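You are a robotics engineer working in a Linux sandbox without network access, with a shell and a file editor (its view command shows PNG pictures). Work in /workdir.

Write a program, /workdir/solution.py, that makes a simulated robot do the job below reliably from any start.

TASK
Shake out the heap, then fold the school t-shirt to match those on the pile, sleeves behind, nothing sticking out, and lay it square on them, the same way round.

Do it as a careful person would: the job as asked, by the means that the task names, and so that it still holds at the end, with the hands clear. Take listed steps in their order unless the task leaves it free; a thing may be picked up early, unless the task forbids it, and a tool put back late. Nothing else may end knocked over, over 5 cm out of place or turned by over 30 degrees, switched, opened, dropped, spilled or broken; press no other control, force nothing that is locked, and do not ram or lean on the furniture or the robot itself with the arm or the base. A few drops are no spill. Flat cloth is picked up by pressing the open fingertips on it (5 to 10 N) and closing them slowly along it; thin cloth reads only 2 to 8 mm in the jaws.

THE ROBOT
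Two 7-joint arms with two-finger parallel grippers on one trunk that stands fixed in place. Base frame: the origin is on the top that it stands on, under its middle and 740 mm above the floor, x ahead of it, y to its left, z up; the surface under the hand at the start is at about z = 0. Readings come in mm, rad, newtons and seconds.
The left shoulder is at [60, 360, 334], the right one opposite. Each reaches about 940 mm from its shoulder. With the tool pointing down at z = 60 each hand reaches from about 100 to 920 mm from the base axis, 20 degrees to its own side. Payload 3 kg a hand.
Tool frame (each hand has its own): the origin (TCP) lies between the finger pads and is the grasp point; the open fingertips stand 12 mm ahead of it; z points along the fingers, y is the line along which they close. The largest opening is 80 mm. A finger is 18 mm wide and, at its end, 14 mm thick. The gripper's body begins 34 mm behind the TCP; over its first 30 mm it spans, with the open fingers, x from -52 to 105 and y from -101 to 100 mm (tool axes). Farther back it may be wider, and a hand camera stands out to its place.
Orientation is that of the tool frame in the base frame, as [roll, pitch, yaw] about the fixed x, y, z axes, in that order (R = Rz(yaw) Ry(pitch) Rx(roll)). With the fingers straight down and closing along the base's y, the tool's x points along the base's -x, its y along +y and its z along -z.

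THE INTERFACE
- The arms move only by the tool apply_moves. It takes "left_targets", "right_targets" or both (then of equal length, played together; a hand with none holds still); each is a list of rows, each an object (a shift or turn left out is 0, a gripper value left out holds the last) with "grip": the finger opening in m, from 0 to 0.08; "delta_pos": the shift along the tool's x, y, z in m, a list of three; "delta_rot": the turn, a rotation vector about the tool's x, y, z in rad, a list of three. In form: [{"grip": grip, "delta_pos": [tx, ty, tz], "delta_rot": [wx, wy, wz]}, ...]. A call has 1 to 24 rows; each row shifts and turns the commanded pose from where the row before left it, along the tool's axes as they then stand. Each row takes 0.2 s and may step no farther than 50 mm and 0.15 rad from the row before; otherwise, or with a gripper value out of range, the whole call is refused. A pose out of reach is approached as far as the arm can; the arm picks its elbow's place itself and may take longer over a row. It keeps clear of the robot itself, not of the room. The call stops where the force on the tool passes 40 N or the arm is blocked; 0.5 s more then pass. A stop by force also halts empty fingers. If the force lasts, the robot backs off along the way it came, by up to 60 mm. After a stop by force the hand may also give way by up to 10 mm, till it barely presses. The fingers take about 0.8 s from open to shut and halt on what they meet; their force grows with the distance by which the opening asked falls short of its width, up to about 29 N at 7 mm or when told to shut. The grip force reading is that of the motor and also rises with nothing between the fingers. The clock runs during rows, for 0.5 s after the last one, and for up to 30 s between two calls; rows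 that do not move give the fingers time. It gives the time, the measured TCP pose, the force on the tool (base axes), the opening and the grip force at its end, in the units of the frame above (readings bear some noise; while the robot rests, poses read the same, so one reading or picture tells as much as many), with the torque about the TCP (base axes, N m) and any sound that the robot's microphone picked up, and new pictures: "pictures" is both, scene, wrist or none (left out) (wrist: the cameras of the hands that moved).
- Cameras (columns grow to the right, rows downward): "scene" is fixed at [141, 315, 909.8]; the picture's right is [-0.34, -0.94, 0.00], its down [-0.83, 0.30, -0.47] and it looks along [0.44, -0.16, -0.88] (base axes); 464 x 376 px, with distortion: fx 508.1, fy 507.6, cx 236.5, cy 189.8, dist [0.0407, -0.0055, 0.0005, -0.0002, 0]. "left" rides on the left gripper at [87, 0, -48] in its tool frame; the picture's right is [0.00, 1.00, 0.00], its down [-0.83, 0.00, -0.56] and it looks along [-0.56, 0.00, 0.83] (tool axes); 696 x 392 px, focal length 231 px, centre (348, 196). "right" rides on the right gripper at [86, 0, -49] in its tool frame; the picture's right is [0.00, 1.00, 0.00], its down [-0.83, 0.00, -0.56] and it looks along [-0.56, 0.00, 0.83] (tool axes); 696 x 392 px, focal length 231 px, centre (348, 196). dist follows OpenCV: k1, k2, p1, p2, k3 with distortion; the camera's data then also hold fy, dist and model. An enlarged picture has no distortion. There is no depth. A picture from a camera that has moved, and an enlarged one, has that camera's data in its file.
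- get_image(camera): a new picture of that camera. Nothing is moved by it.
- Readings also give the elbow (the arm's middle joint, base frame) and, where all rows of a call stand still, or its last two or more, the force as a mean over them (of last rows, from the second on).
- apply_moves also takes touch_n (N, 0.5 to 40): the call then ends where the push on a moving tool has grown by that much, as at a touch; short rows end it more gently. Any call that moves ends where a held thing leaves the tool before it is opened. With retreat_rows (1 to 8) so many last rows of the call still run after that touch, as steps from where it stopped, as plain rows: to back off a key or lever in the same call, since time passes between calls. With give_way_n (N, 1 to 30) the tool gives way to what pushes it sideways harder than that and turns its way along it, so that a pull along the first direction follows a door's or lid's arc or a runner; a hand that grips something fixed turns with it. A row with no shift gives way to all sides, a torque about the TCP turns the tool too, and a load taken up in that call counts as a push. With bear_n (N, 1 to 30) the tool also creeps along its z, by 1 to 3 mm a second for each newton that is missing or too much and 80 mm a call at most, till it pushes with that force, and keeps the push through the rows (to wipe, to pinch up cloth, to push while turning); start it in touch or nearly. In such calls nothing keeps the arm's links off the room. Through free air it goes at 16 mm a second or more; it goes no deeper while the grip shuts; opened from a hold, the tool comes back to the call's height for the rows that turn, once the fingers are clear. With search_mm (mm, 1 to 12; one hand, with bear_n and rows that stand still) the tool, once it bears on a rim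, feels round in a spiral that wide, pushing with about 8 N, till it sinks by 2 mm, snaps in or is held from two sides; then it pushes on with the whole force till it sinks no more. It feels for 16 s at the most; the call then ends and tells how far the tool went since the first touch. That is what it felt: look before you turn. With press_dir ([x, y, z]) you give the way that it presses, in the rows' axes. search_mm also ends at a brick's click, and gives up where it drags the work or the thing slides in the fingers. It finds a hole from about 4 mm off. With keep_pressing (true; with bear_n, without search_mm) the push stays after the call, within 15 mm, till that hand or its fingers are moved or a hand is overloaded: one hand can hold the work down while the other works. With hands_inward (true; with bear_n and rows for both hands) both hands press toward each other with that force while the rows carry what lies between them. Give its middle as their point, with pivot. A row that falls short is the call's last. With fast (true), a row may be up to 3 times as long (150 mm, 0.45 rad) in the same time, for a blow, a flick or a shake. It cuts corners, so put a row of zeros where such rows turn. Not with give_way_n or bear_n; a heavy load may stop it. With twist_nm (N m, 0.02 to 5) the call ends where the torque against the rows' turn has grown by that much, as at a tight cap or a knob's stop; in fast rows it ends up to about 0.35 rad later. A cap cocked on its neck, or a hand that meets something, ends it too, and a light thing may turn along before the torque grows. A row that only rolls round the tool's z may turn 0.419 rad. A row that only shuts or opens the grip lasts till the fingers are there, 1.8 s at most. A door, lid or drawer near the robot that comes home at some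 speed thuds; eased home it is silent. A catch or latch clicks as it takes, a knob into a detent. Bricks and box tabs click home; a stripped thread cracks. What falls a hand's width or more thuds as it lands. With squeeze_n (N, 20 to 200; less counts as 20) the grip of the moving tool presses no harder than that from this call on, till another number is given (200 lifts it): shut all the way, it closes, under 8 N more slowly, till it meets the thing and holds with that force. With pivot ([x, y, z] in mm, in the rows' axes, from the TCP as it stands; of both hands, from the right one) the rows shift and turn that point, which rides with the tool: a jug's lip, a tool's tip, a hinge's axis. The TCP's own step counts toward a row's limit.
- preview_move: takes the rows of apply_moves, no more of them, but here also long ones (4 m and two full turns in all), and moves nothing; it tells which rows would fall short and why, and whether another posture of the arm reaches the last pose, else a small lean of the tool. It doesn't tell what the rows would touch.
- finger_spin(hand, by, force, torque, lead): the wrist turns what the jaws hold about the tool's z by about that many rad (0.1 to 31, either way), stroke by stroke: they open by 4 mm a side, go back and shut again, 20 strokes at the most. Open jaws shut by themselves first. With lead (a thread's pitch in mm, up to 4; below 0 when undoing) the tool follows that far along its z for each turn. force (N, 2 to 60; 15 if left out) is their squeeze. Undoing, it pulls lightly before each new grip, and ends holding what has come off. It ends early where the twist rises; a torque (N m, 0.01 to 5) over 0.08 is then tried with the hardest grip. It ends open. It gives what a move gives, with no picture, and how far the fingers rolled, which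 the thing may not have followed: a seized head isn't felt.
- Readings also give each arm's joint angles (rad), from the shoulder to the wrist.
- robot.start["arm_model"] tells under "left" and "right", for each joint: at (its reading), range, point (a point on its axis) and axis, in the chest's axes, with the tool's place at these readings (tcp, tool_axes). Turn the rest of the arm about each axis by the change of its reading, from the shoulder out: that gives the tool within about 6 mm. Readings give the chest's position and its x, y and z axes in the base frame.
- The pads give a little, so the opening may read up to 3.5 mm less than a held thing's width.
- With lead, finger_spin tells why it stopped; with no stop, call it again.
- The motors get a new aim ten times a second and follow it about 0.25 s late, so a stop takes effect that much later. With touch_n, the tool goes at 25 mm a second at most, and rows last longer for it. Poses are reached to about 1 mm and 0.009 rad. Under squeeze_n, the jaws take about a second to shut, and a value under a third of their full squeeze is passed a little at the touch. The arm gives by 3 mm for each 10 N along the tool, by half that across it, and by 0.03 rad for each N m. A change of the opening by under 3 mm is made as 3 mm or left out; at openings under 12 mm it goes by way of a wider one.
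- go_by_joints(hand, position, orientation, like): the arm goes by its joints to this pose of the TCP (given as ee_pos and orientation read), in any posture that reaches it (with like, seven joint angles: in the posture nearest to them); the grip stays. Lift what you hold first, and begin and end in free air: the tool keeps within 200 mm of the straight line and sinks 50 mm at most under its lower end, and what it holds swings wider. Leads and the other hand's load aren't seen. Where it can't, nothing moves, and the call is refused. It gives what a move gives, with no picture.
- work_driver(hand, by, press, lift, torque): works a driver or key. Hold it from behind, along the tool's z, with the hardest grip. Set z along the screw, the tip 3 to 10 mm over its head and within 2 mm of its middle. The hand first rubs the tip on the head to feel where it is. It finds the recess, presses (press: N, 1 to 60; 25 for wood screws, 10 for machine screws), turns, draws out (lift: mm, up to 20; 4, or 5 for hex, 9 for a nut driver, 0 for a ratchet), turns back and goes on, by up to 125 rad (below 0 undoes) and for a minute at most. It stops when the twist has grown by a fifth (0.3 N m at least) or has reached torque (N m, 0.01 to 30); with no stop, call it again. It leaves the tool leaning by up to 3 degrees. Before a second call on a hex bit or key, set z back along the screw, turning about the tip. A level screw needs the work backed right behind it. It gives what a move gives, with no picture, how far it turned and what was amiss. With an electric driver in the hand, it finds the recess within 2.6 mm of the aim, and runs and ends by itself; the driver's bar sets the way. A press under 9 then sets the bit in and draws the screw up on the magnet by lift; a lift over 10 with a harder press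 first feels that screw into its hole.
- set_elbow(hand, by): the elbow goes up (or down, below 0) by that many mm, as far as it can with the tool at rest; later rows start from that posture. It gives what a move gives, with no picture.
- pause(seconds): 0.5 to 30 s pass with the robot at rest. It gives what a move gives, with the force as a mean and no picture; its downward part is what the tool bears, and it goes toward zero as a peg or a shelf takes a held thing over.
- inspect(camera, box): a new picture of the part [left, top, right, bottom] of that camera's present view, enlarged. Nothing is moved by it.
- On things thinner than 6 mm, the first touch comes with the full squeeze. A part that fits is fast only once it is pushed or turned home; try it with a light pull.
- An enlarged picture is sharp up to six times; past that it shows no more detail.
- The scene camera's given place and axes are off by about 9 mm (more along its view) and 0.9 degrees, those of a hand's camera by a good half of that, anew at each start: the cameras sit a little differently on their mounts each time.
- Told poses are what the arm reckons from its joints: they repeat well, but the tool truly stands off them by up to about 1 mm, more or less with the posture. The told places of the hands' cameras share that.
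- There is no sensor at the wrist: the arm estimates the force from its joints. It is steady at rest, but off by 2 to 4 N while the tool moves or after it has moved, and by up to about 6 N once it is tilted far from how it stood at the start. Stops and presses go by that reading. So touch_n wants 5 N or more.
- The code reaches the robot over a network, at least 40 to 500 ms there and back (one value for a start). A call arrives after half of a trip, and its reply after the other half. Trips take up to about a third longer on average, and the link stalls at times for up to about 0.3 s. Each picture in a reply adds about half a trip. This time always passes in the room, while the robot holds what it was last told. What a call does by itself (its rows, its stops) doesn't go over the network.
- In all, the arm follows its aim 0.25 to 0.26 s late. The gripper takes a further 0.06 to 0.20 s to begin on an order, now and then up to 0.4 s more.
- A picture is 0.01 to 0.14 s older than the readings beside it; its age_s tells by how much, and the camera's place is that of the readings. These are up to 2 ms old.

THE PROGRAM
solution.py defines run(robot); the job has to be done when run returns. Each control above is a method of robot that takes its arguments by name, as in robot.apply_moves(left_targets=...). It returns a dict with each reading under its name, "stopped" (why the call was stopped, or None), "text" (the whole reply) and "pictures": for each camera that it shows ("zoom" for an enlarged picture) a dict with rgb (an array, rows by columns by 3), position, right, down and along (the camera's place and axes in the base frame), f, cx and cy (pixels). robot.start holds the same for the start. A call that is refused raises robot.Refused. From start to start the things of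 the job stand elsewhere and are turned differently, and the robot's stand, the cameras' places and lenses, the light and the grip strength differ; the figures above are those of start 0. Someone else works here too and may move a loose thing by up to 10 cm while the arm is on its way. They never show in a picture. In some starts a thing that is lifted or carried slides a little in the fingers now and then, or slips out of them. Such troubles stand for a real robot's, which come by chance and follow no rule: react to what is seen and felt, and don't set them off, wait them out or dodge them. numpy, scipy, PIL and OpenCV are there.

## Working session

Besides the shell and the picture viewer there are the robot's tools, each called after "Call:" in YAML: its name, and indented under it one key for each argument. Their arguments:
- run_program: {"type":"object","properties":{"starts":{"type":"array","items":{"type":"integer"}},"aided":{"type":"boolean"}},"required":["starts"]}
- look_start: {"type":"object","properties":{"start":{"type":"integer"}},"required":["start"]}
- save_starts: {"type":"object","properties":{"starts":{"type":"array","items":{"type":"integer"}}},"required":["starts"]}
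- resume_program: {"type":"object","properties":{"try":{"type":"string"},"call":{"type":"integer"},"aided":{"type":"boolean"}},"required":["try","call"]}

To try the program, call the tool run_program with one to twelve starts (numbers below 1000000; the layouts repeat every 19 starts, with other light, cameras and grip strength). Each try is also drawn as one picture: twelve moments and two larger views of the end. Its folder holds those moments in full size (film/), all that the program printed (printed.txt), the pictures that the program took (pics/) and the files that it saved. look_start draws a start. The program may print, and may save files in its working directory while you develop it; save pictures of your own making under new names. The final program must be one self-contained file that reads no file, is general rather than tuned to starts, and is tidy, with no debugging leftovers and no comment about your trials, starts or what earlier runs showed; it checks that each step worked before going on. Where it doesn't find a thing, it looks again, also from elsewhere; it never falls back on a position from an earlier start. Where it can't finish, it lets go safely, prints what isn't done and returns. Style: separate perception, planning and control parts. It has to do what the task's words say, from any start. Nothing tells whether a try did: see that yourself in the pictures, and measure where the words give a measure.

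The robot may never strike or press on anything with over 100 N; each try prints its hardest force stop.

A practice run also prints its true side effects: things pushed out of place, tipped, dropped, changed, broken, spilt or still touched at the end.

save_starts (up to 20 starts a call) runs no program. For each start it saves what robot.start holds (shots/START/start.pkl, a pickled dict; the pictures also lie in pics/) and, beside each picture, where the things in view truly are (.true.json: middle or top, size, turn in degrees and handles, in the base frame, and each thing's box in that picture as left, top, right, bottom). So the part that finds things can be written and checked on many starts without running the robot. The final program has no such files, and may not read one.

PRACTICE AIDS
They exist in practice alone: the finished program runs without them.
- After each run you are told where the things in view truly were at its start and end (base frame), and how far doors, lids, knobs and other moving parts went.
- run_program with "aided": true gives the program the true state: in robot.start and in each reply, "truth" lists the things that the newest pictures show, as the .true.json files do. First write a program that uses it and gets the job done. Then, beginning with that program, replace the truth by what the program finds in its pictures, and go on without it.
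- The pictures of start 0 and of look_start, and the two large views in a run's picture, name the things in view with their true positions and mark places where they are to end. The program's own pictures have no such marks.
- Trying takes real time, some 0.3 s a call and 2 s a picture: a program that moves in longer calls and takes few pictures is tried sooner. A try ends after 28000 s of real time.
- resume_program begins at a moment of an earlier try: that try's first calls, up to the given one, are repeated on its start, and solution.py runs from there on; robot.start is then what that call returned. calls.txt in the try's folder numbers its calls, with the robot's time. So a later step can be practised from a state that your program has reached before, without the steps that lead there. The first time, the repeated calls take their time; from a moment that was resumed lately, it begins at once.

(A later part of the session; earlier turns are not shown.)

View /workdir/tmp/m.png

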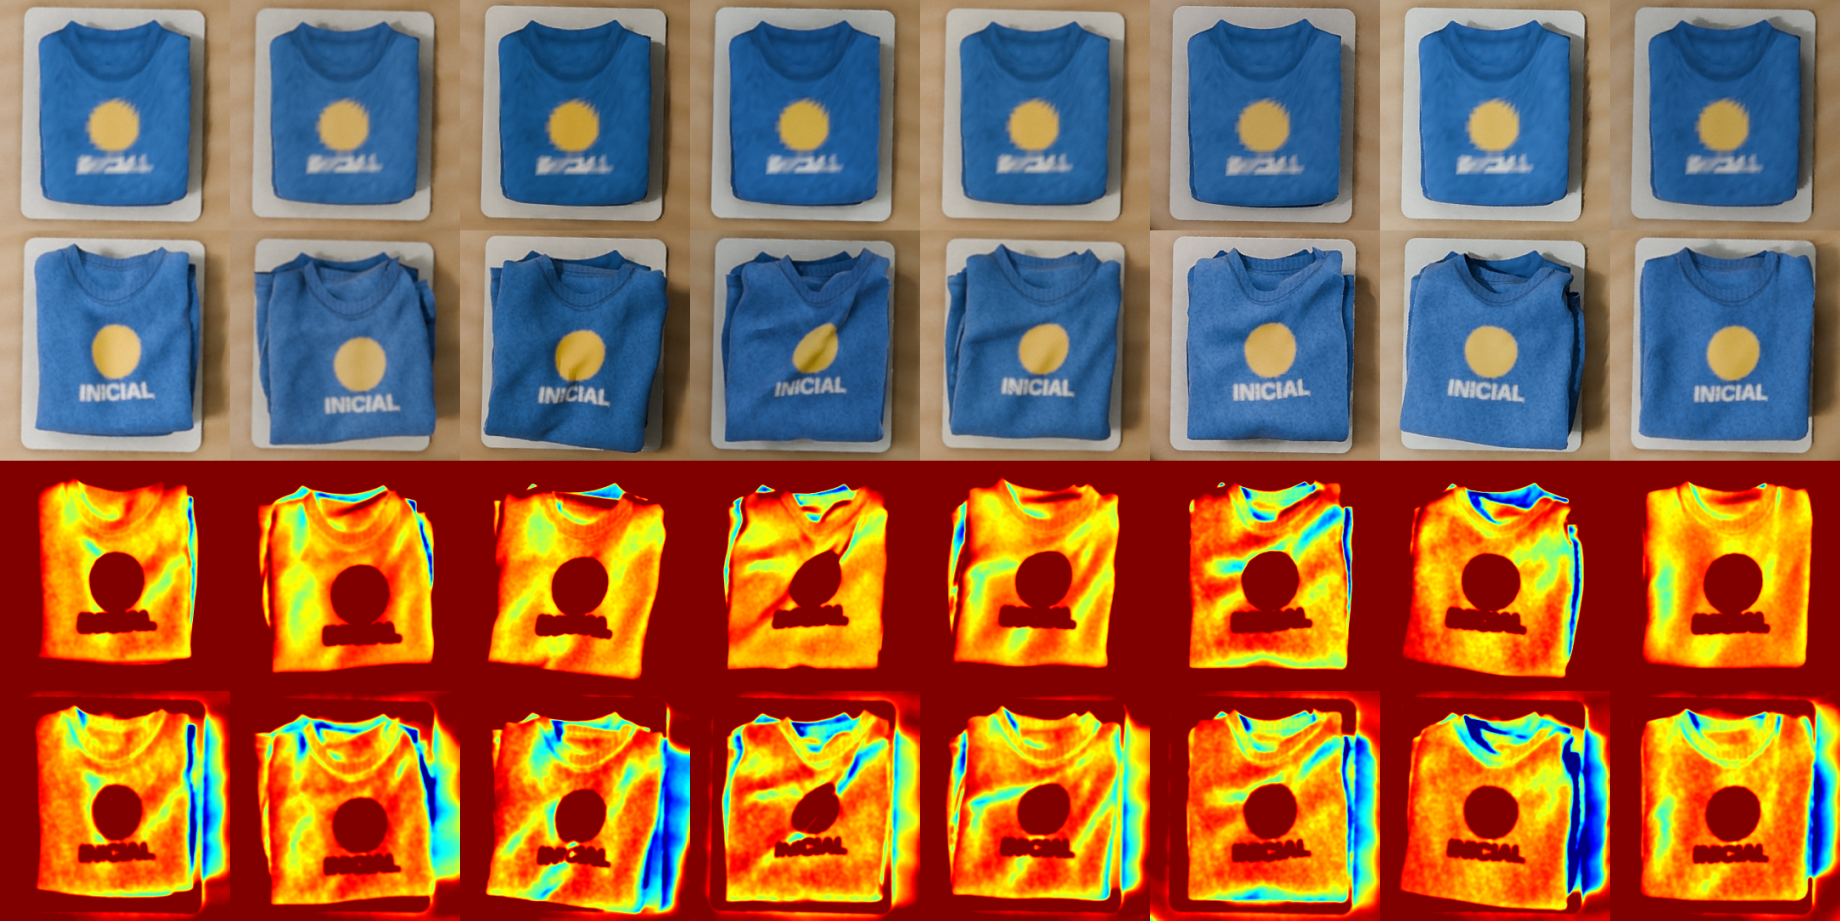

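```bash
cd /workdir; wc -l src/*.py; cat src/h_job.py
```

```text
   83 src/a_base.py
  248 src/b_see.py
  244 src/c_read.py
  278 src/d_arm.py
  204 src/e_plan.py
  176 src/f_fold.py
  217 src/g_control.py
  367 src/h_job.py
 1817 total


# ------------------------------------------------------------------- the job

LAST_START = 1500.0     # seconds after which a poor fold is no longer begun anew
TIME_ALLOWED = 2100.0   # and after which the job is given up
SOFT_EDGE = 10.0        # a folded shirt is this much larger than it looks from above


class Job:
    """Looks before every step, and takes the step that the shirt's state calls for."""

    def __init__(self, robot):
        self.room = Room({hand: Arm(robot.start, hand) for hand in HANDS})
        self.hands = Hands(robot, self.room)
        self.where = None       # the middle of the shirt, as last seen or laid
        self.trailed = None     # the point by which it was last shaken, where that came to lie
        self.place = None       # where the hem is to lie for folding
        self.places = iter(())  # and where else it might
        self.size = None        # length and width of the shirts on the pile
        self.folding = None     # the shirt, while it is being folded
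        self.on_pile = False    # whether the shirt may lie on the pile
        self.steps, self.mishaps = [], 0
        self.dice = np.random.default_rng(0)

    def before(self, time):
        return self.hands.reading["time"] < time

    def count(self, steps, since):
        """How often such steps have been taken since another one."""
        return sum(step in steps for step in itertools.takewhile(since.__ne__, self.steps[::-1]))

    def lays(self):
        return self.count(("hem", "shoulders"), since="shake")

    # Looking

    def survey(self):
        """Find the table, the pile and the heap; the hands look from more places till all are found."""
        room, pictures = self.room, []
        for azimuth in (-0.35, 0.45, 1.3, 0.0, 0.85):
            self.hands.travel({hand: arm.at(azimuth * np.sign(arm.shoulder[1]), 360, 540, 0.5)
                               for hand, arm in room.arms.items()}, dict.fromkeys(HANDS, 80))
            pictures += [self.hands.picture(hand) for hand in HANDS]
            if len(pictures) > 2 and (found := find_things(pictures, room.feet())):
                room.table, room.pile, self.where = found
                return
        raise Trouble("the heap and the pile are not both to be seen")

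    def view(self, point, height):
        """Look down on a point; gives the hand that looks, and its picture."""
        hand, key = plan_look(self.room, point, height, self.eyes())
        self.hands.travel({hand: key}, dict.fromkeys(HANDS, 80))
        return hand, self.hands.picture(hand)

    def eyes(self):
        """The hands, first the one on the pile's side, whose camera does the measuring."""
        return sorted(HANDS, key=lambda hand: self.room.arms[hand].radius(self.room.pile.frame.origin))

    def calibrate(self):
        """Find out how the measuring camera sits, by looking at the print on the pile from several sides."""
        hand, point, sightings = self.eyes()[0], self.room.pile.frame.origin, []
        for key in plan_sightings(self.room, hand, point):
            with contextlib.suppress(Trouble):
                self.hands.travel({hand: key})
                picture = self.hands.picture(hand)
                for patch in find_patches(picture, Map(Frame(point, 0.0), 200), PILE_TOP)[:1]:
                    disc = patch.marks()[0]
                    if len(disc) > 1200:
                        sightings.append((picture, disc.mean(0)))
        if len(sightings) > 2:
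            self.hands.mounts[hand] = fit_mount(sightings)

    def look_at_pile(self, z):
        """A close top view of the pile and of whatever touches it."""
        point = self.room.pile.frame.origin
        for attempt in range(3):
            hand, picture = self.view(point, 440 + 50 * attempt)
            patches = find_patches(picture, Map(Frame(point, 0.0), 450, 2), z)
            if patches:
                patch = min(patches, key=lambda patch: norm(patch.centre - point))
                close = self.hands.close_up(hand, picture, patch.ring, z, 80)
                patches = find_patches(close, Map(Frame(patch.centre, 0.0), 300), z)
            if patches:
                return min(patches, key=lambda patch: norm(patch.centre - point))
        raise Trouble("the pile is not to be seen")

    def measure_pile(self):
        """Find out exactly where the pile is now."""
        pile = find_packet(self.look_at_pile(PILE_TOP - 5))
        if pile is None:
            raise Trouble("the pile is covered")
        moved = norm(pile.box.frame.origin - self.room.pile.frame.origin) > 25
        self.room.pile, self.size = pile.box, pile.box.size + SOFT_EDGE
        if moved or self.place is None:
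            self.places = folding_places(self.room, self.size)
            self.change_place()

    def change_place(self):
        self.place = next(self.places, self.place)
        if self.place is None:
            raise Trouble("no room on the table to lay the shirt out")

    def look(self, z=6.0):
        """A close top view of the shirt."""
        room = self.room

        def allowed(points):
            return ~hidden_by(room.pile, picture, points, z) & (room.table.distance(points) < 120)

        for attempt in range(5):
            hand, picture = self.view(self.where, 440 + 30 * attempt)
            pile = find_pile(find_patches(picture, Map(room.pile.frame, 330, 2), PILE_TOP - 5))
            if pile and attempt == 0 and hand == self.eyes()[0] and norm(pile.frame.origin - room.pile.frame.origin) > 35:
                self.measure_pile()
                continue
            patches = find_patches(picture, Map(Frame(self.where, 0.0), 900, 3), z, allowed)
            patches = [patch for patch in patches if patch.area > 16000 and room.table.distance(patch.centre) < 30]
            if not patches:
                self.where = SWEET_SPOT + 150 * unit(attempt * 2.1)
                continue
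            off, self.where = norm(patches[0].centre - self.where), patches[0].centre
            if off < 110 and patches[0].whole or attempt > 2:
                close = self.hands.close_up(hand, picture, patches[0].ring, z)
                patches = find_patches(close, Map(Frame(self.where, 0.0), 380), z, allowed)
                if patches:
                    return patches[0]
        self.on_pile = True
        raise Trouble("the shirt is not to be seen on the table")

    @contextlib.contextmanager
    def guarded(self):
        """If a step goes wrong, say so and let go, ready to look again."""
        try:
            yield
        except Trouble as trouble:
            print("Looking again:", trouble)
            self.mishaps += 1
            self.hands.set_down()

    # Opening the shirt out

    def ends_to_take(self, patch):
        """Grips at the outermost points of the cloth or, after a shake, at those that hung lowest.

        The more shakes have failed, the more is left to chance.
        """
        points = np.r_[patch.ring[find_tips(patch)], patch.ring[::40]]
        chance = np.clip(35 * (self.count(["shake"], since="flat") - 1), 0, 170)
        merit = norm(points - (self.trailed if self.steps[-1:] == ["shake"] else patch.centre)) + self.dice.uniform(0, chance, len(points))
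        return [(edge_grip(point, inward(patch, point)), -1) for point in points[np.argsort(-merit)]]

    def shake_out(self, choices):
        """Lift the shirt by one point, shake it out and trail it down on the table.

        Each choice is a grip and the side on which it is to end; the first in reach is taken.
        """
        plan = first_plan(plan_trail(self.room, grip, toward) for grip, toward in choices)
        if plan is None:
            raise Trouble("the shirt lies out of reach")
        (hand, keys), = plan[1].items()
        self.steps.append("shake")
        self.trailed = keys[6, :2]
        self.hands.pinch(plan[1])
        self.hands.carry({hand: keys[3:5]})
        self.hands.shake([hand], [0, 0, -110], 3)
        self.hands.carry({hand: keys[5:6]})
        self.hands.carry({hand: keys[6:7]})
        self.where = (keys[5, :2] + keys[6, :2]) / 2
        self.hands.let_go([hand])

    def put_down(self, ways, step=45.0):
        """Carry the cloth to where it is to lie, let go and stroke its edge down."""
        try:
            self.hands.carry(part(ways, 0, -2), step)
        except FellShort:
            # A wrist that is stretched out straight can get stuck; bent, it comes free.
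            bend = [0, 0, 0, 0, 0.2, 0]
            ways = {hand: np.add([shifted(self.hands.pose(hand), up=15), *keys[-3:]], bend) for hand, keys in ways.items()}
            self.hands.carry(part(ways, 0, -2), step)
        self.hands.open(HANDS, 30)
        try:
            self.hands.follow(part(ways, -2), 25)
        except Trouble:
            self.hands.let_go(HANDS)

    def lay(self, ways, frame):
        self.hands.carry(part(ways, -6, -5))
        self.where = frame.world([-180, 0])
        self.put_down(part(ways, -5))

    def spread(self, action, frame, drop):
        """Hang the shirt from two points, pull it taut and lay it out."""
        self.hands.pinch(action)
        self.hands.carry(part(action, 3, 7))
        width = self.hands.stretch(570) - 28
        self.lay(plan_lay(self.room, self.hands.poses(), frame, width, drop), frame)

    def lay_flat(self, action, frame):
        """Hang the shirt from its hem or its shoulders and lay it out."""
        self.hands.pinch(action)
        self.hands.carry(part(action, 3, 7))
        self.lay(action, frame)

    def open_out(self, patch, shirt):
        """Take the best step that brings the shirt nearer to lying flat and face down."""
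        room, neck = self.room, find_neck(patch)
        face = chest_face(patch, neck) if neck else shirt.face() if shirt else 0

        def by_points(points, orders, angle, drop):
            pairs = ([edge_grip(point, inward(patch, point), depth) for point in points] for depth in (26, 52))
            return first_plan(plan_spread(room, [pair[::order] for order in orders], angle, drop) for pair in pairs)

        sleeves, ends = find_sleeves(patch), farthest_pair(patch)
        if shirt:
            sleeves = shirt.hem.world([shirt.sleeve(side) for side in SIDES])
        choices = [("shoulders", neck, lambda: plan_by_shoulders(room, neck, face, self.place, patch), self.lay_flat),
                   ("hem", shirt, lambda: plan_by_hem(room, shirt, face, self.place), self.lay_flat),
                   ("sleeves", sleeves is not None, lambda: by_points(sleeves, (face,) if shirt and face else SIDES, np.pi, DROP_SLEEVES), self.spread),
                   ("ends", not shirt and norm(ends[0] - ends[1]) > 435 and self.steps[-1:] != ["ends"],
                    lambda: by_points(ends, SIDES, 0.0, DROP_ENDS), self.spread)]
        hem_first = face > 0 or self.steps[-1:] == ["shoulders"] and shirt and not shirt.shows_sides()
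        for name, suits, planner, step in sorted(choices, key=lambda choice: not (hem_first and choice[0] == "hem")):
            if suits and self.steps and self.steps[-2:] != [name] * 2 and self.lays() < 7 and (plan := planner()):
                self.steps.append(name)
                return step(*plan[1:])
        crosswise = [(edge_grip(point, inward(patch, point)), -side * face) for point, side in zip(sleeves, SIDES)] if shirt and face else []
        return self.shake_out(crosswise + self.ends_to_take(patch))

    # Folding

    def turn_over(self, plan):
        """Take the cloth and carry it over a fold."""
        if plan is None:
            self.folding = None
            raise Trouble("no room for the fold")
        self.hands.pinch(plan[1])
        ways = [self.room.leaned_apart(part(plan[1], 3), lean) for lean in (0.0, 0.13, 0.26)]
        self.put_down(self.hands.first_in_reach(ways, 45, -2) or ways[0])

    def fold_line(self, shirt, side):
        """How far from the shirt's axis a side is to be folded; the second fold makes up for the first."""
        half, other = self.size[1] / 2 - 3.5, shirt.edge(-side)
        if other.max() < half + 40:
            half += np.clip((half - np.median(other)) / 2, -8, 8)
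        return half

    def can_fold(self, shirt):
        return (all(plan_side_fold(self.room, shirt, side, self.fold_line(shirt, side)) for side in SIDES)
                and plan_half_fold(self.room, shirt, self.size))

    def fold(self, patch):
        """Make the next fold: a side onto the back or, after both, the collar end onto the hem."""
        half, seen = self.size[1] / 2, Shirt(patch, self.folding.hem, self.folding.width)
        packet, stuck = find_packet(patch), self.steps[-7:] == ["fold"] * 7
        if packet and not stuck:
            if self.before(LAST_START) and (faults := packet.faults(self.size)):
                print("Beginning anew:", ", ".join(faults))
                self.folding = None
                return self.shake_out(self.ends_to_take(patch))
            self.steps.append("fold")
            return self.stack(packet, self.folding.length)
        open_sides = [side for side in SIDES if np.median(seen.edge(side)) > half + 35]
        fit = seen.length > FLAT_LENGTH and not stuck
        shirt = realign(patch, seen, open_sides) if fit else seen
        if not fit or any(np.abs(shirt.edge(side) - half).max() > 30 for side in SIDES if side not in open_sides):
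            self.folding = None
            if stuck:
                self.change_place()
            return self.open_out(patch, find_shirt(patch))
        self.folding = shirt
        self.steps.append("fold")
        if not open_sides:
            self.where = shirt.hem.world([-130, 0])
            return self.turn_over(plan_half_fold(self.room, shirt, self.size))
        side = max(open_sides, key=lambda side: shirt.edge(side).max())
        return self.turn_over(plan_side_fold(self.room, shirt, side, self.fold_line(shirt, side)))

    # Laying it on the pile

    def stack(self, packet, length):
        """Hang the packet from its open end and lay it on the pile."""
        self.measure_pile()
        plan = first_plan(plan_lift(replace(self.room, table=self.room.table.grown(more)), packet.box, packet.upper_length(), length)
                          for more in (0, 10))
        if plan is None:
            self.folding = None
            raise Trouble("no way to lift the shirt onto the pile")
        _, action, drop = plan
        self.hands.pinch(action, one_by_one=True)
        self.hands.carry(part(action, 3, 6), 32)
        ways = [self.room.leaned_apart(part(action, 6), lean) for lean in (0.2, 0.33, 0.1, 0.0)]
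        self.hands.carry(self.hands.first_in_reach(ways, 32) or ways[0], 32)
        self.lay_on_pile(plan_lay_on_pile(self.room, self.hands.poses(), packet.box.size[0], drop))

    def lay_on_pile(self, ways):
        way = self.hands.first_in_reach(ways, 30, -2)
        for hand in self.eyes():
            if way is None:
                self.hands.raise_elbow(hand)
                way = self.hands.first_in_reach(ways, 30, -2)
        if way is None:
            raise Trouble("the arms can't reach down onto the pile")
        with contextlib.suppress(Trouble):
            self.hands.follow(part(way, 0, 1), 30)
        self.hands.send("pause", seconds=1.0)
        self.hands.check_hold(HANDS)
        ways = [part(way, 1) for way in [way] + ways]
        self.put_down(self.hands.first_in_reach(ways, 24, -2) or ways[0], 24)
        self.on_pile = True
        self.steps.append("stack")

    def faults(self):
        """What is amiss with the shirt on the pile."""
        if self.steps[-1:] != ["stack"]:
            return ["the shirt is not folded"]
        top = find_packet(self.look_at_pile(PILE_TOP + 12))
        return top.faults_on(self.room.pile) if top else ["the shirt is not folded"]

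    def take_off(self):
        """Lift a shirt that has come to lie badly off the pile, to begin anew."""
        pile = self.room.pile.frame
        self.folding, self.on_pile = None, False
        spots = np.roll([(55, 60), (55, -60), (0, 0), (-55, 40), (-55, -40)], -self.mishaps, 0)
        self.shake_out([(Grip(pile.world(spot), pile.angle + np.pi, leeway=1.5, height=PILE_TOP + TOUCH + 12), -1) for spot in spots])
        self.measure_pile()

    def step(self):
        """Look at the shirt on the table and take one step."""
        patch = self.look(10 if self.folding else 6)
        shirt = None if self.folding else find_shirt(patch)
        if self.steps[-1:] == ["shoulders"] and shirt and shirt.face() < 0 and shirt.is_flat(min(5 * self.lays(), 20)) and self.can_fold(shirt):
            self.folding = shirt
            self.steps.append("flat")
        if self.folding:
            self.fold(patch)
        else:
            self.open_out(patch, shirt)

    def work(self):
        self.survey()
        self.calibrate()
        self.room.table = trim_table(self.room.table, self.view(SWEET_SPOT, 470)[1])
        self.measure_pile()
        while self.mishaps < 20 and self.before(TIME_ALLOWED):
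            with self.guarded():
                if not self.on_pile:
                    self.step()
                    continue
                faults = self.faults()
                if not (faults and self.before(LAST_START)):
                    return faults
                print("Beginning anew:", ", ".join(faults))
                self.take_off()
        return ["the shirt is not folded and on the pile"]


def run(robot):
    job = Job(robot)
    try:
        faults = job.work()
    except Trouble as trouble:
        faults = [str(trouble)]
    with contextlib.suppress(Trouble):
        job.hands.set_down()
        job.hands.travel({})
    print("Not done: " + ", ".join(faults) if faults else "Done: the shirt lies folded on the pile.")
```

```bash
cd /workdir; cat src/f_fold.py; cat tmp/r17b.py
```

```text
# The shirt is folded face down, hem away from the robot: first each side onto the back, then the collar end
# onto the hem, which turns the front up. That packet is hung from its open end and laid on the pile.

HEM_GRIP = 20.0         # how far from the hem the shirt is taken at its corners
SHOULDER_GRIP = 150.0   # how far from its middle the shirt is taken at its shoulders
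HANDS_APART = 134.0     # how near the hands may come, side by side
SPREAD = 6.0            # how far each then moves out, to keep the cloth between them taut
BEND = 22.0             # the length of cloth that the last fold takes up
BITE = 43.0             # how much of each layer the fingers need to lift the packet
TILT = 0.22             # lets one finger reach the table while the other stands on the packet
APART = 0.13            # how far hands that work side by side lean away from each other


def plan_hang_near(room, grips, frame, drop):
    """Hang the shirt from two grips and lay it in a frame, or as near to that as the hands can."""
    for ahead, left in ((0, 0), (-10, 0), (10, 0), (-10, 20), (-10, -20), (-25, 0)):
        near = Frame(frame.world([ahead, left]), frame.angle)
        plan = plan_hang(room, grips, near, norm(grips[0].point - grips[1].point), drop)
        if plan:
            return plan[0] - abs(ahead), plan[1], near
    return None


def plan_by_hem(room, shirt, face, place):
    """Hang the shirt from the corners of its hem and lay it out, face down if its face is known."""
    grips = [edge_grip(shirt.hem.world(shirt.corner(side)), shirt.hem.angle + np.pi + side * np.pi / 4, depth=30, leeway=np.pi / 4)
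             for side in SIDES[::-face or int(np.sign(np.cos(shirt.hem.angle)))]]
    return plan_hang_near(room, grips, Frame(place.world([-HEM_GRIP, 0]), place.angle), DROP_HEM)


def plan_by_shoulders(room, neck, face, place, patch=None):
    """Hang the shirt from its shoulders and lay it out face down."""
    back = 0.45 * SHOULDER_GRIP - 19
    grips = []
    for side in SIDES[::face]:
        point = neck.world([back, side * SHOULDER_GRIP])
        grips.append(edge_grip(patch.nearest(point) if patch else point, neck.angle - side * 0.4, depth=24, leeway=1.08))
    return plan_hang_near(room, grips, Frame(place.world([back + 22 - FULL_LENGTH, 0]), place.angle + np.pi), DROP_SHOULDERS)


def arc(key, end, rise, sweep, roundness=1.0):
    """Key poses that carry an edge over a fold, set it down at the end point and stroke on over it."""
    t, span = np.linspace(0, 1, 9)[1:], end - key[:3]
    shares = roundness * (1 - np.cos(np.pi * t)) / 2 + (1 - roundness) * t
    keys = [shifted(key, span[:2] * share, span[2] * share + rise * up) for share, up in zip(shares, np.sin(np.pi * t))]
    return keys + stroked(keys[-1], span, sweep)


def plan_side_fold(room, shirt, side, line):
    """Fold one side onto the back, so far from the shirt's axis, by a point near the hem and by the sleeve.

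    To keep clear of what lies beside the shirt, a hand may lean or take the edge askew. It then turns
    back on its way, since the fold mirrors the cloth that it holds.
    """
    hem, corner, sleeve = shirt.hem, shirt.corner(side), shirt.sleeve(side)
    back = HEM_GRIP - min(corner[0], 0)
    sleeve = [sleeve[0] + 8, side * shirt.reach(side, -sleeve[0] - 8)]
    at_hem = [(0.0, side_grip(hem, (-back, side * max(shirt.reach(side, back + 6), abs(corner[1]))), side, depth=24, leeway=0.5, opening=36))]
    at_sleeve = [(0.2 * (depth - 26), side_grip(hem, sleeve, side, depth=depth, leeway=np.pi / 2, opening=40))
                 for depth in np.arange(26, max(abs(sleeve[1]) - 170, 27), 18)]
    progress, plans = np.r_[0, 0, 0, np.linspace(0, 1, 9)[1:], 1, 1], []
    for hands in (HANDS, HANDS[::-1]):
        options = {hand: [] for hand in hands}
        for hand, grips, pull in zip(hands, (at_hem, at_sleeve), (6.0, 0.0)):
            for extra, grip in grips:
                back, out = hem.local(grip.point)
                for cost, keys in grip.starts():
                    askew = wrap(keys[0][3] + np.pi / 2 - grip.inward, 0, np.pi)
                    end = np.r_[hem.world([back + pull, 2 * side * line - out + 8 * side * abs(np.sin(askew))]), 25]
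                    way = np.array(keys + arc(keys[2], end, 0.4 * norm(end[:2] - grip.point), 25.0))
                    way[:, 3] -= 1.5 * askew * progress
                    options[hand] += [(cost + extra - 30 * abs(tip), [room.arms[hand].tipped(key, tip * (1 - share) * unit(way[0, 3]))
                                                                      for key, share in zip(way, progress)]) for tip in (0.0, 0.2, -0.2)]
        plans.append(room.choose(options, 15))
    return best_plan(plans)


def side_by_side(left, right):
    """Two places across a strip, moved apart as far as the hands need."""
    return np.array([left, right]) + np.array(SIDES) * max(HANDS_APART - left + right, 0) / 2


def plan_half_fold(room, strip, size):
    """Turn the collar end of the strip over onto the hem end, so that the packet gets this size.

    Where it would lie too near the table's rim to be picked up, the hands first rise high enough to drag the hem in.
    Their wrists lean apart, and away from the foot of an arm that stands near the shoulders.
    """
    hem = strip.hem
    fold = size[0] + 12 - strip.length
    across = side_by_side(*(side * min(strip.reach(side, strip.length - 55) - 14, side * strip.neck() + 80) for side in SIDES))
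    backs = [max(strip.end(y), 4 - strip.length) + 28 for y in across]
    aside = np.sign(hem.world([backs[0], 0])[1]) * hem.axes[1]
    packets = ((drag, Box(Frame(hem.world([fold - drag + size[0] / 2, 0]), hem.angle), size)) for drag in range(-24, 100, 12))
    needed = next((drag for drag, packet in packets if plan_lift(room, packet, size[0], strip.length)), None)
    for spare, lean in itertools.product((36, 24, 48, 12, 0) if needed is not None else (), (0, 0.12, 0.24)):
        drag = np.clip(needed + spare, 0, 115)
        options = {hand: [] for hand in HANDS}
        for (hand, arm), side, back, y in zip(room.arms.items(), SIDES, backs, across):
            start, end = hem.world([[x - drag, y + side * SPREAD] for x in (back, 2 * fold - back - 0.16 * drag)])
            for cost, keys in Grip(hem.world([back, y]), hem.angle, leeway=0, opening=42, height=TOUCH + 4).starts():
                keys.append(shifted(keys[2], side * SPREAD * hem.axes[1], 12 + 9.7 * drag ** (2 / 3)))
                leaning = [arm.tipped(key, lean * aside + TILT / 2 * hem.axes[0]) for key in keys]
                for sweep, tip in ((52, 0.0), (52, 0.25), (40, 0.25), (25, 0.25)):
                    way = arc(pose(start, 30, keys[2][3]), np.r_[end, 36], 0.42 * norm(end - start), sweep, 0.0)[2:]
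                    way = [arm.tipped(key, [ahead, -APART * side] @ hem.axes) for key, ahead in zip(way, [0] * 6 + [tip] * 2)]
                    options[hand].append((cost + drag / 10 - sweep / 2 + 8 * tip + abs(spare - 36) / 2, leaning + way))
        plan = room.choose(options, 15, give=30)
        if plan:
            return plan
    return None


def plan_lift(room, packet, top, length):
    """Take all layers of a packet at its open end and hang it over the pile; gives also how far it hangs down.

    Its upper half is so long, of a strip of this length.
    """
    frame, pile, half = packet.frame, room.pile.frame, packet.size[0] / 2
    depth = np.clip(2 * half + BITE - min(top - 4, length - BEND - 6 - top), 44, 90)
    drop = 2 * half - depth + 8
    turn, high, options = wrap(pile.angle - frame.angle), PILE_TOP + drop + 55, {}
    for (hand, arm), side, y in zip(room.arms.items(), SIDES, side_by_side(*(side * (packet.size[1] / 2 - 22) for side in SIDES))):
        options[hand] = []
        for cost, keys in Grip(frame.world([half - depth, y]), frame.angle + np.pi, leeway=0, opening=min(depth, 78), height=TOUCH + 8).starts():
            last = pose(pile.world([20, y + side * SPREAD]), high, keys[2][3] + turn)
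            keys += [at_height(keys[2] + share * (last - keys[2]), z) for share, z in ((0.02, 70), (0.14, 160), (0.33, high))]
            for tilt, back in itertools.product((TILT, TILT / 2), (0, 0.3, 0.6)):
                options[hand].append((cost + 10 * back - 120 * tilt, [arm.tipped(key, [-tilt, -APART * side] @ frame.axes) for key in keys]
                                      + [arm.tipped(last, [-back, -APART * side] @ pile.axes)]))
    plan = room.choose(options, 15, give=40)
    return plan and (*plan, drop)


def folding_places(room, size):
    """Frames for the hem of the flat shirt, first those that leave the hands most room for all folds, even if it lands a little off."""
    def shirt_at(hem, ahead):
        return Shirt(None, Frame(hem.world([ahead, 0]), hem.angle), FLAT_WIDTH)

    def rated(hem):
        merits = [plan[0] for plan in itertools.takewhile(bool, (planner(hem) for planner in planners))]
        if len(merits) == len(planners):
            return min(merits) + 0.1 * sum(merits) - 30 * abs(hem.angle) + min(room.free(hem.world(FLAT_SHIRT)).min(), 15), hem
        return None

    planners = [lambda hem: plan_side_fold(room, shirt_at(hem, 12), -1, size[1] / 2),
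                lambda hem: plan_side_fold(room, shirt_at(hem, 0), 1, size[1] / 2),
                lambda hem: plan_by_shoulders(room, Frame(hem.world([40 - FULL_LENGTH, 0]), hem.angle), -1, hem)]
    pinches = [("left", (0, 135)), ("right", (0, -135)), ("left", (-400, 78)), ("right", (-400, -78))]
    spots = filter(None, map(rated, places(room, FLAT_SHIRT[::25], around(0.0, 0.15), pinches)))
    while batch := list(itertools.islice(spots, 8)):
        for _, hem in sorted(batch, key=lambda pair: -pair[0]):
            if plan_half_fold(room, shirt_at(hem, 8), size):
                yield hem


def plan_lay_on_pile(room, holding, length, drop):
    """Ways to set the hanging packet's fold on the near end of the pile and lay it down from there, best first.

    Near the fold the hands tip their fingers toward it and toward each other, to make room for the arms.
    """
    pile, half, plans = room.pile.frame, length / 2, []
    across = pile.local([arm.on_hand(holding[hand], FINGERTIPS).mean(0)[:2] for hand, arm in room.arms.items()])[:, 1]
    for short, tips in itertools.product((8, 22, 36), itertools.product((0.2, 0.4, 0.6), (0.0, 0.2, 0.4))):
        heel = short - half
        way = [(heel, drop + 48, 1.0), (heel, drop + 16, 1.0), (heel + 0.2 * drop, 0.88 * drop + 20, 1.0),
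               (0.6 * drop - half, 0.63 * drop + 30, 0.7), (0.87 * drop - half, 0.34 * drop + 34, 0.3), (drop - half - 12, 38, 0.0)]
        options = {hand: [] for hand in HANDS}
        for (hand, y, tip), back in itertools.product(zip(HANDS, across, tips), (0.0, 0.3, 0.6, 0.85)):
            keys = [room.arms[hand].tipped(pose(pile.world([x, y]), PILE_TOP + z, holding[hand][3]),
                                           [-back * share, -np.sign(y) * tip * max(share, 0.6)] @ pile.axes) for x, z, share in way]
            options[hand].append((short / 5 + 3 * back + 6 * tip, [holding[hand]] + keys + stroked(keys[-1], pile.axes[0], 45, 35)))
        plans.append(room.choose(options, 25, 60))
    return [{hand: keys[1:] for hand, keys in ways.items()} for _, ways in sorted(filter(None, plans), key=lambda plan: -plan[0])]
exec(open('/workdir/tmp/replay.py').read())
job,robot=replay('065_start226',33)
folding_places=lambda room,size: iter([Frame(np.array([589.5,0]),0.)])
try: job.work()
except End: pass
room=job.room; print(room.table.corners(),room.pile,job.size)
pickle.dump((room.table,room.pile,job.hands.mounts),open('/workdir/tmp/r17.pk','wb'))
exec(open('/workdir/tmp/zv.py').read().split("if __name__")[0].split('exec(source())')[1])
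Z={n:(corrected(p,job.hands.mounts['right']),c) for n,t,p,c in zooms('/workdir/runs/065_start226')}
def patch(n,z): p,c=Z[n]; return find_patches(p,Map(Frame(c,0.),300),z)[0]
room.pile=find_packet(patch(161,45)).box; print(room.pile)
for n in (158,305,472,738):
    q=find_packet(patch(n,10)); L=plan_lift(room,q.box,q.upper_length(),428); print(n,q.box,q.upper_length(),L[0],L[2],{h:np.round(k[-1],2) for h,k in L[1].items()})
    w=room.leaned_apart(part(L[1],6),0.2); hold={h:room.arms[h].pose_of(k[-1][:3],room.arms[h].rotation(room.arms[h].eased(k[-1]))) for h,k in w.items()}
    ways=plan_lay_on_pile(room,hold,q.box.size[0],L[2]); print('   ',len(ways),hold)
```

```bash
cd /workdir; cat src/c_read.py; sed -n 1,80p src/e_plan.py
```

```text
def farthest_pair(patch):
    ring = patch.ring[::2]
    spans = norm(ring[:, None] - ring)
    return ring[list(np.unravel_index(spans.argmax(), spans.shape))]


def find_sleeves(patch):
    """The sleeve tips of a shirt that lies in a triangle, or None.

    Of the triangle's sides, only the one along the shoulders bulges outward.
    """
    ring = patch.ring
    tips = find_tips(patch)
    if len(tips) < 3 or not 55000 < patch.area < 108000:
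        return None
    corners = max(itertools.combinations(tips, 3), key=lambda three: cv2.contourArea(ring[list(three)].astype(np.float32)))
    sides = []
    for first, last in zip(corners, np.roll(corners, -1)):
        stretch = np.roll(ring, -first, 0)[:(last - first) % len(ring)]
        bulge = -Frame(ring[first], heading(ring[last] - ring[first])).local(stretch)[:, 1].mean()
        sides.append((bulge, norm(ring[last] - ring[first]), ring[[first, last]]))
    bulge, length, ends = max(sides, key=lambda side: side[0])
    return ends if bulge > 25 and length > 370 and min(side[1] for side in sides) > 215 else None


HALF_NECK = np.array([(12, 0), (11, 20), (6, 35), (2, 45), (1, 54), (7, 62), (12, 70), (17, 80), (26, 100), (35, 120), (44, 140)], float)
NECKLINE = np.r_[HALF_NECK[:0:-1] * [1, -1], HALF_NECK]


def find_neck(patch):
    """A frame between the tips of the collar that points down the body, if collar and shoulders lie out; else None."""
    def misfit(values):
        sloped = NECKLINE + 0.1 * np.tanh(values[3]) * np.maximum(np.abs(NECKLINE[:, 1:]) - 54, 0) * [1, 0]
        return np.r_[patch.depth(Frame(values[:2], values[2]).world(sloped)), values[3]]

    if patch.area < 75000:
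        return None
    before, after = (np.roll(patch.ring, int(way * 58 / RING_STEP), 0)[::4] for way in (1, -1))
    guesses = np.c_[(before + after) / 2, heading(after - before) + np.pi / 2, np.zeros(len(before))]
    guesses = sorted(guesses, key=lambda guess: np.abs(misfit(guess)[2:-3]).mean())[:8]
    fit = min((optimize.least_squares(misfit, guess, loss="soft_l1", f_scale=2, x_scale=[1, 1, 0.01, 0.1], max_nfev=20)
               for guess in guesses), key=lambda fit: fit.cost)
    fine = np.abs(fit.fun[4:-5]).mean() < 3.7 and fit.fun[2:-3].min() > -8.5 and np.abs(fit.fun).max() < 26
    return Frame(fit.x[:2], wrap(fit.x[2])) if fine else None


def chest_face(patch, neck):
    """+1 if the print shows on the chest below this neck, else -1."""
    marks = neck.local(np.concatenate(patch.marks()))
    return 1 if (np.abs(marks - [140, 0]).max(-1) < 85).sum() * patch.plan.step ** 2 > 80 else -1


FLAT_WIDTH, FULL_LENGTH = 314.0, 428.0
HALF_SHIRT = np.array([(0, 0), (0, 157), (-255, 157), (-262, 205), (-310, 230), (-385, 160), (-428, 62), (-418, 0)], float)
FLAT_SHIRT = np.concatenate([np.linspace(a, b, 50) * [1, side] for side in (1, -1) for a, b in zip(HALF_SHIRT, HALF_SHIRT[1:])])


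@dataclass
class Shirt:
    """A shirt seen from its hem: the frame lies in the middle of the hem and points away from the collar.

    Without a patch it is a shirt as it would lie flat there, to plan ahead with.
    """
    patch: Patch
    hem: Frame
    width: float

    def __post_init__(self):
        self.outline = self.hem.local(self.patch.ring) if self.patch else FLAT_SHIRT
        self.length = -self.outline[:, 0].min()

    def reach(self, side, back):
        """How far the cloth reaches to one side (+1 is left), at these distances from the hem."""
        near = np.abs(self.outline[:, 0] + np.asarray(back, float)[..., None]) < 4
        return np.where(near, side * self.outline[:, 1], 0).max(-1)

    def corner(self, side):
        """The point of the outline that is nearest to a corner of the hem."""
        return self.outline[norm(self.outline - [0, side * self.width / 2]).argmin()]

    def sleeve(self, side):
        """The outer tip of a sleeve."""
        upper = self.outline[self.outline[:, 0] < -0.62 * self.length]
        return upper[(upper @ [-0.45, side]).argmax()] if len(upper) else self.corner(side)

    def edge(self, side):
        """How far the cloth reaches to one side, from near the hem to near the shoulder."""
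        return self.reach(side, np.linspace(35, self.length - 70, 10))

    def end(self, across):
        """Where the cloth ends toward the collar, so far to the left of the axis."""
        return self.outline[np.abs(self.outline[:, 1] - across) < 4, 0].min(initial=0.0)

    def lopsidedness(self):
        """How far the outline lies from its mirror image, on average."""
        return np.abs(self.patch.depth(self.hem.world(self.outline * [1, -1]))).mean()

    def neck(self):
        """How far to the left of the frame's axis the collar lies, midway between its tips."""
        tip = self.outline[self.outline[:, 0].argmin()]
        others = self.outline[np.abs(np.abs(self.outline[:, 1] - tip[1]) - 116) < 20]
        return (tip[1] + others[others[:, 0].argmin(), 1]) / 2 if len(others) else 0.0

    def face(self):
        """+1 if the front is up, -1 if it is down, 0 if the view doesn't tell."""
        disc, letters = (len(points) * self.patch.plan.step ** 2 for points in self.patch.marks())
        if letters > 250:
            return 1
        return -1 if disc > 400 or self.length > FLAT_LENGTH else 0

    def shows_shoulders(self):
        return self.length > FLAT_LENGTH and all(self.end(self.neck() + 130 * side) < 70 - self.length for side in SIDES)

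    def shows_sides(self, leniency=0.0):
        """Whether neither side seam nor sleeve is tucked under."""
        return self.width > 298 - leniency and all(side * self.sleeve(side)[1] > 168 - leniency for side in SIDES)

    def is_flat(self, leniency):
        """Whether it lies straight and at its full size, with both corners of the hem out."""
        short = [416 - self.length, abs(self.neck()) - 16] + [norm(self.corner(side) - [0, side * self.width / 2]) - 25 for side in SIDES]
        return self.shows_shoulders() and self.shows_sides(leniency) and max(short) < leniency


FLAT_LENGTH = 375.0


def fit_hem(patch, frame, width):
    """Fit the hem and the side seams next to it, from a first guess; gives the misfit and the shirt."""
    shape = np.array([(0, y) for y in np.linspace(-0.38, 0.38, 9)]
                     + [(-back, y) for back in np.linspace(40, 190, 6) for y in (-0.5, 0.5)])

    def misfit(values):
        return patch.depth(Frame(values[:2], values[2]).world(shape * [1, values[3]]))

    fit = optimize.least_squares(misfit, [*frame.origin, frame.angle, width], loss="soft_l1", f_scale=3,
                                 x_scale=[1, 1, 0.005, 1], max_nfev=30)
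    return np.abs(fit.fun).mean(), Shirt(patch, Frame(fit.x[:2], wrap(fit.x[2])), fit.x[3])


def find_shirt(patch):
    """The shirt, if its hem lies out at full width, else None. In doubt the hem is the edge far from the robot."""
    fits = []
    for right, left in itertools.permutations(patch.ring[find_tips(patch)], 2):
        frame = Frame((right + left) / 2, heading(left - right) - np.pi / 2)
        if 250 < norm(left - right) < 360 and frame.local(patch.centre)[0] < -110:
            fits.append(fit_hem(patch, frame, norm(left - right)))
    fits = [(misfit, shirt) for misfit, shirt in fits if misfit < 5 and 275 < shirt.width < 345]
    fits = [(misfit + abs(shirt.width - FLAT_WIDTH) / 10 + shirt.lopsidedness() / 3 - np.cos(shirt.hem.angle) / 2, shirt) for misfit, shirt in fits]
    return min(fits, key=lambda fit: fit[0])[1] if fits else None


def realign(patch, shirt, open_sides):
    """The shirt after a fold that may have shifted it.

    While a side is open, the axis runs from the hem's middle to the collar's; then between the two folded edges.
    """
    hem = shirt.hem
    for _ in range(2):
        view = Shirt(patch, hem, shirt.width)
        backs = np.linspace(35, 220 if open_sides else view.length - 60, 12)
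        axis = np.mean([side * (view.reach(side, backs) - shirt.width / 2) for side in open_sides or SIDES], 0)
        slope, middle = stats.siegelslopes(axis, -backs)
        end = view.outline[(view.outline[:, 0] > -60) & (np.abs(view.outline[:, 1] - middle) < 60), 0]
        hem = Frame(hem.world([np.median(end) if len(end) else 0.0, middle]), hem.angle + np.arctan(slope))
    view = Shirt(patch, hem, shirt.width)
    return Shirt(patch, Frame(hem.origin, hem.angle - view.neck() / view.length), shirt.width) if open_sides else view


COLLAR_TO_DISC = 116.0      # from the tips of the collar to the middle of the print's disc


@dataclass
class Packet:
    """A folded shirt that lies front up."""
    patch: Patch
    box: Box        # its body, heading toward the collar

    def __post_init__(self):
        disc, letters = map(self.box.frame.local, self.patch.marks())
        self.disc = disc.mean(0)
        self.letters = letters[(np.abs(letters - self.disc + [46, 0]) < [20, 52]).all(-1)]

    def upper_length(self):
        """From the fold to the tips of the collar."""
        return self.box.size[0] / 2 + self.disc[0] + COLLAR_TO_DISC

    def excess(self):
        """How far anything sticks out of the sides or of the fold."""
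        ring, half = self.box.frame.local(self.patch.ring), self.box.size / 2
        edges = [(way, ring[(ring @ way > 0.5 * half @ np.abs(way)) & (np.abs(ring @ way[::-1]) < 0.85 * half @ np.abs(way[::-1]))])
                 for way in np.array([(0, 1), (0, -1), (-1, 0)])]
        return max((ring @ way).max() - np.median(edge @ way) for way, edge in edges)

    def creases(self):
        """The area of the shadows around the print."""
        colour, plan = log_colour(self.patch.rgb, 1.5), self.patch.plan
        printed = ndimage.binary_dilation(colour[..., 0] > np.median(colour[..., 0][self.patch.mask]) + 0.6, iterations=6)
        chest = (np.abs(self.box.frame.local(plan.points()) - self.disc + [12, 0]) < 68).all(-1) & (self.patch.depths > 10)
        shade = colour[..., 2][chest & ~printed]
        return np.clip((np.median(shade) - shade - 0.15) / 0.25, 0, 1).sum() * plan.step ** 2

    def print_angle(self):
        """The heading in which the lettering stands."""
        if len(self.letters) < 50:
            return self.box.frame.angle
        return self.box.frame.angle + wrap(heading(np.linalg.eigh(np.cov(self.letters.T))[1][:, 0]), 0, np.pi)

    def faults(self, size):
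        """What keeps it from matching folded shirts of this size."""
        length, width = self.box.size - size
        return failed({"too long or too short": -23 < length < 8 and -28 < self.upper_length() - size[0] < -2,
                       "too wide or too narrow": -16 < width < 13, "something sticks out": self.excess() < 13,
                       "collar off the middle": abs(self.disc[1]) < 16, "creased": self.creases() < 900,
                       "not square": self.patch.area > 0.9 * self.box.size.prod()})

    def faults_on(self, pile):
        """What keeps it from lying square on the pile, whose outline merges with its own."""
        disc = pile.frame.local(self.box.frame.world(self.disc))
        return failed({"not on the pile": self.patch.area > 0.94 * pile.size.prod(),
                       "over the pile's edge": pile.distance(self.patch.ring).max() < 25, "something sticks out": self.excess() < 13.5,
                       "off the pile's middle": abs(disc[0] + COLLAR_TO_DISC - pile.size[0] / 2 - 3) < 22 and abs(disc[1]) < 18,
                       "turned": abs(wrap(self.print_angle() - pile.frame.angle)) < 0.15, "creased": self.creases() < 480})


def failed(checks):
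    return [fault for fault, fine in checks.items() if not fine]


def find_packet(patch):
    box = printed_box(patch)
    if box is None or box.size.max() > 300:
        return None
    frame = box.frame
    for _ in range(2):
        ring = frame.local(patch.ring)
        beside = [ring[(np.abs(ring[:, 0]) < 0.36 * box.size[0]) & (side * ring[:, 1] > 0)] for side in (1, -1)]
        slope = np.mean([np.polyfit(*edge.T, 1)[0] for edge in beside])
        frame = Frame(frame.origin, frame.angle + np.arctan(slope))
    ring = frame.local(patch.ring)
    high, low = ([sign * np.percentile(sign * ring[(np.abs(ring[:, 1 - k]) < 0.38 * box.size[1 - k]) & (sign * ring[:, k] > 0), k], 75)
                  for k in (0, 1)] for sign in (1, -1))
    return Packet(patch, Box.between(frame, low, high))


# An action gives each working hand its key poses: over the cloth, down on it, shut on it,
# the way that it carries the cloth, and last its two poses after letting go.

HANG_ONE = 570.0                        # height at which the shirt hangs free from one point
DROP_ENDS, DROP_SLEEVES, DROP_HEM, DROP_SHOULDERS = 385.0, 325.0, 425.0, 385.0     # how far it hangs down from two points
SWEET_SPOT = np.array([400.0, 0.0])     # where both hands work most easily
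SIDES = (1, -1)                         # left and right


@dataclass
class Grip:
    """Where the fingers are to meet, and the heading in which the outer one scoops."""
    point: np.ndarray
    inward: float
    leeway: float = 0.8
    opening: float = 40.0
    height: float = TOUCH

    def starts(self):
        """The ways to take it, as (cost, first three key poses)."""
        offsets = np.linspace(-self.leeway, self.leeway, 2 * int(np.ceil(self.leeway / 0.27)) + 1)
        for offset, flip in itertools.product(offsets, (0, np.pi)):
            closing = self.inward + offset
            yaw, open_at = closing - np.pi / 2 + flip, self.point - unit(closing) * self.opening / 2
            yield 14 * abs(offset), [pose(open_at, self.height + HOVER, yaw), pose(open_at, self.height, yaw), pose(self.point, self.height, yaw)]


def part(action, first, last=None):
    return {hand: keys[first:last] for hand, keys in action.items()}


def opening_for(keys):
    return 2 * norm(keys[2, :2] - keys[1, :2])


def edge_grip(point, direction, depth=26.0, **more):
    return Grip(point + depth * unit(direction), direction, **more)


def side_grip(frame, point, side, **more):
    """A grip straight in from the left or right edge of cloth that lies along a frame."""
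    return edge_grip(frame.world(point), frame.angle - side * np.pi / 2, **more)


def risen(key):
    return shifted(key, up=HOVER)


def best_plan(plans):
    return max(filter(None, plans), key=lambda plan: plan[0], default=None)


def first_plan(plans):
    return next(filter(None, plans), None)


def places(room, footprint, angles, pinches=(), count=60):
    """Frames in which a footprint lies free and given (hand, point)s are in easy reach, best first."""
    ticks = np.arange(-300, 301, 15)
    shifts = np.stack(np.meshgrid(ticks, ticks), -1).reshape(-1, 2)
    found = []
    for cost, angle in angles:
        turned = Frame(np.zeros(2), angle)
        origins = SWEET_SPOT + shifts - turned.world(np.mean(footprint, 0))
        spare = room.free(origins[:, None] + turned.world(footprint)).min(-1)
        for hand, point in pinches:
            points = origins + turned.world(point)
            spare = np.min([spare, room.arms[hand].radius(points) - 275, room.free(points) - 45,
                            -room.table.distance(points) - 75], 0)
        merit = np.minimum(spare, 25) - cost - 0.03 * norm(shifts)
        found += [(merit[k], Frame(origins[k], angle)) for k in np.argsort(-merit)[:150]]
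    frames = []
    for _, frame in sorted(found, key=lambda pair: -pair[0]):
        if all(norm(frame.origin - f.origin) + 200 * abs(frame.angle - f.angle) > 22 for f in frames):
            frames.append(frame)
            yield frame
            if len(frames) == count:
                return
```

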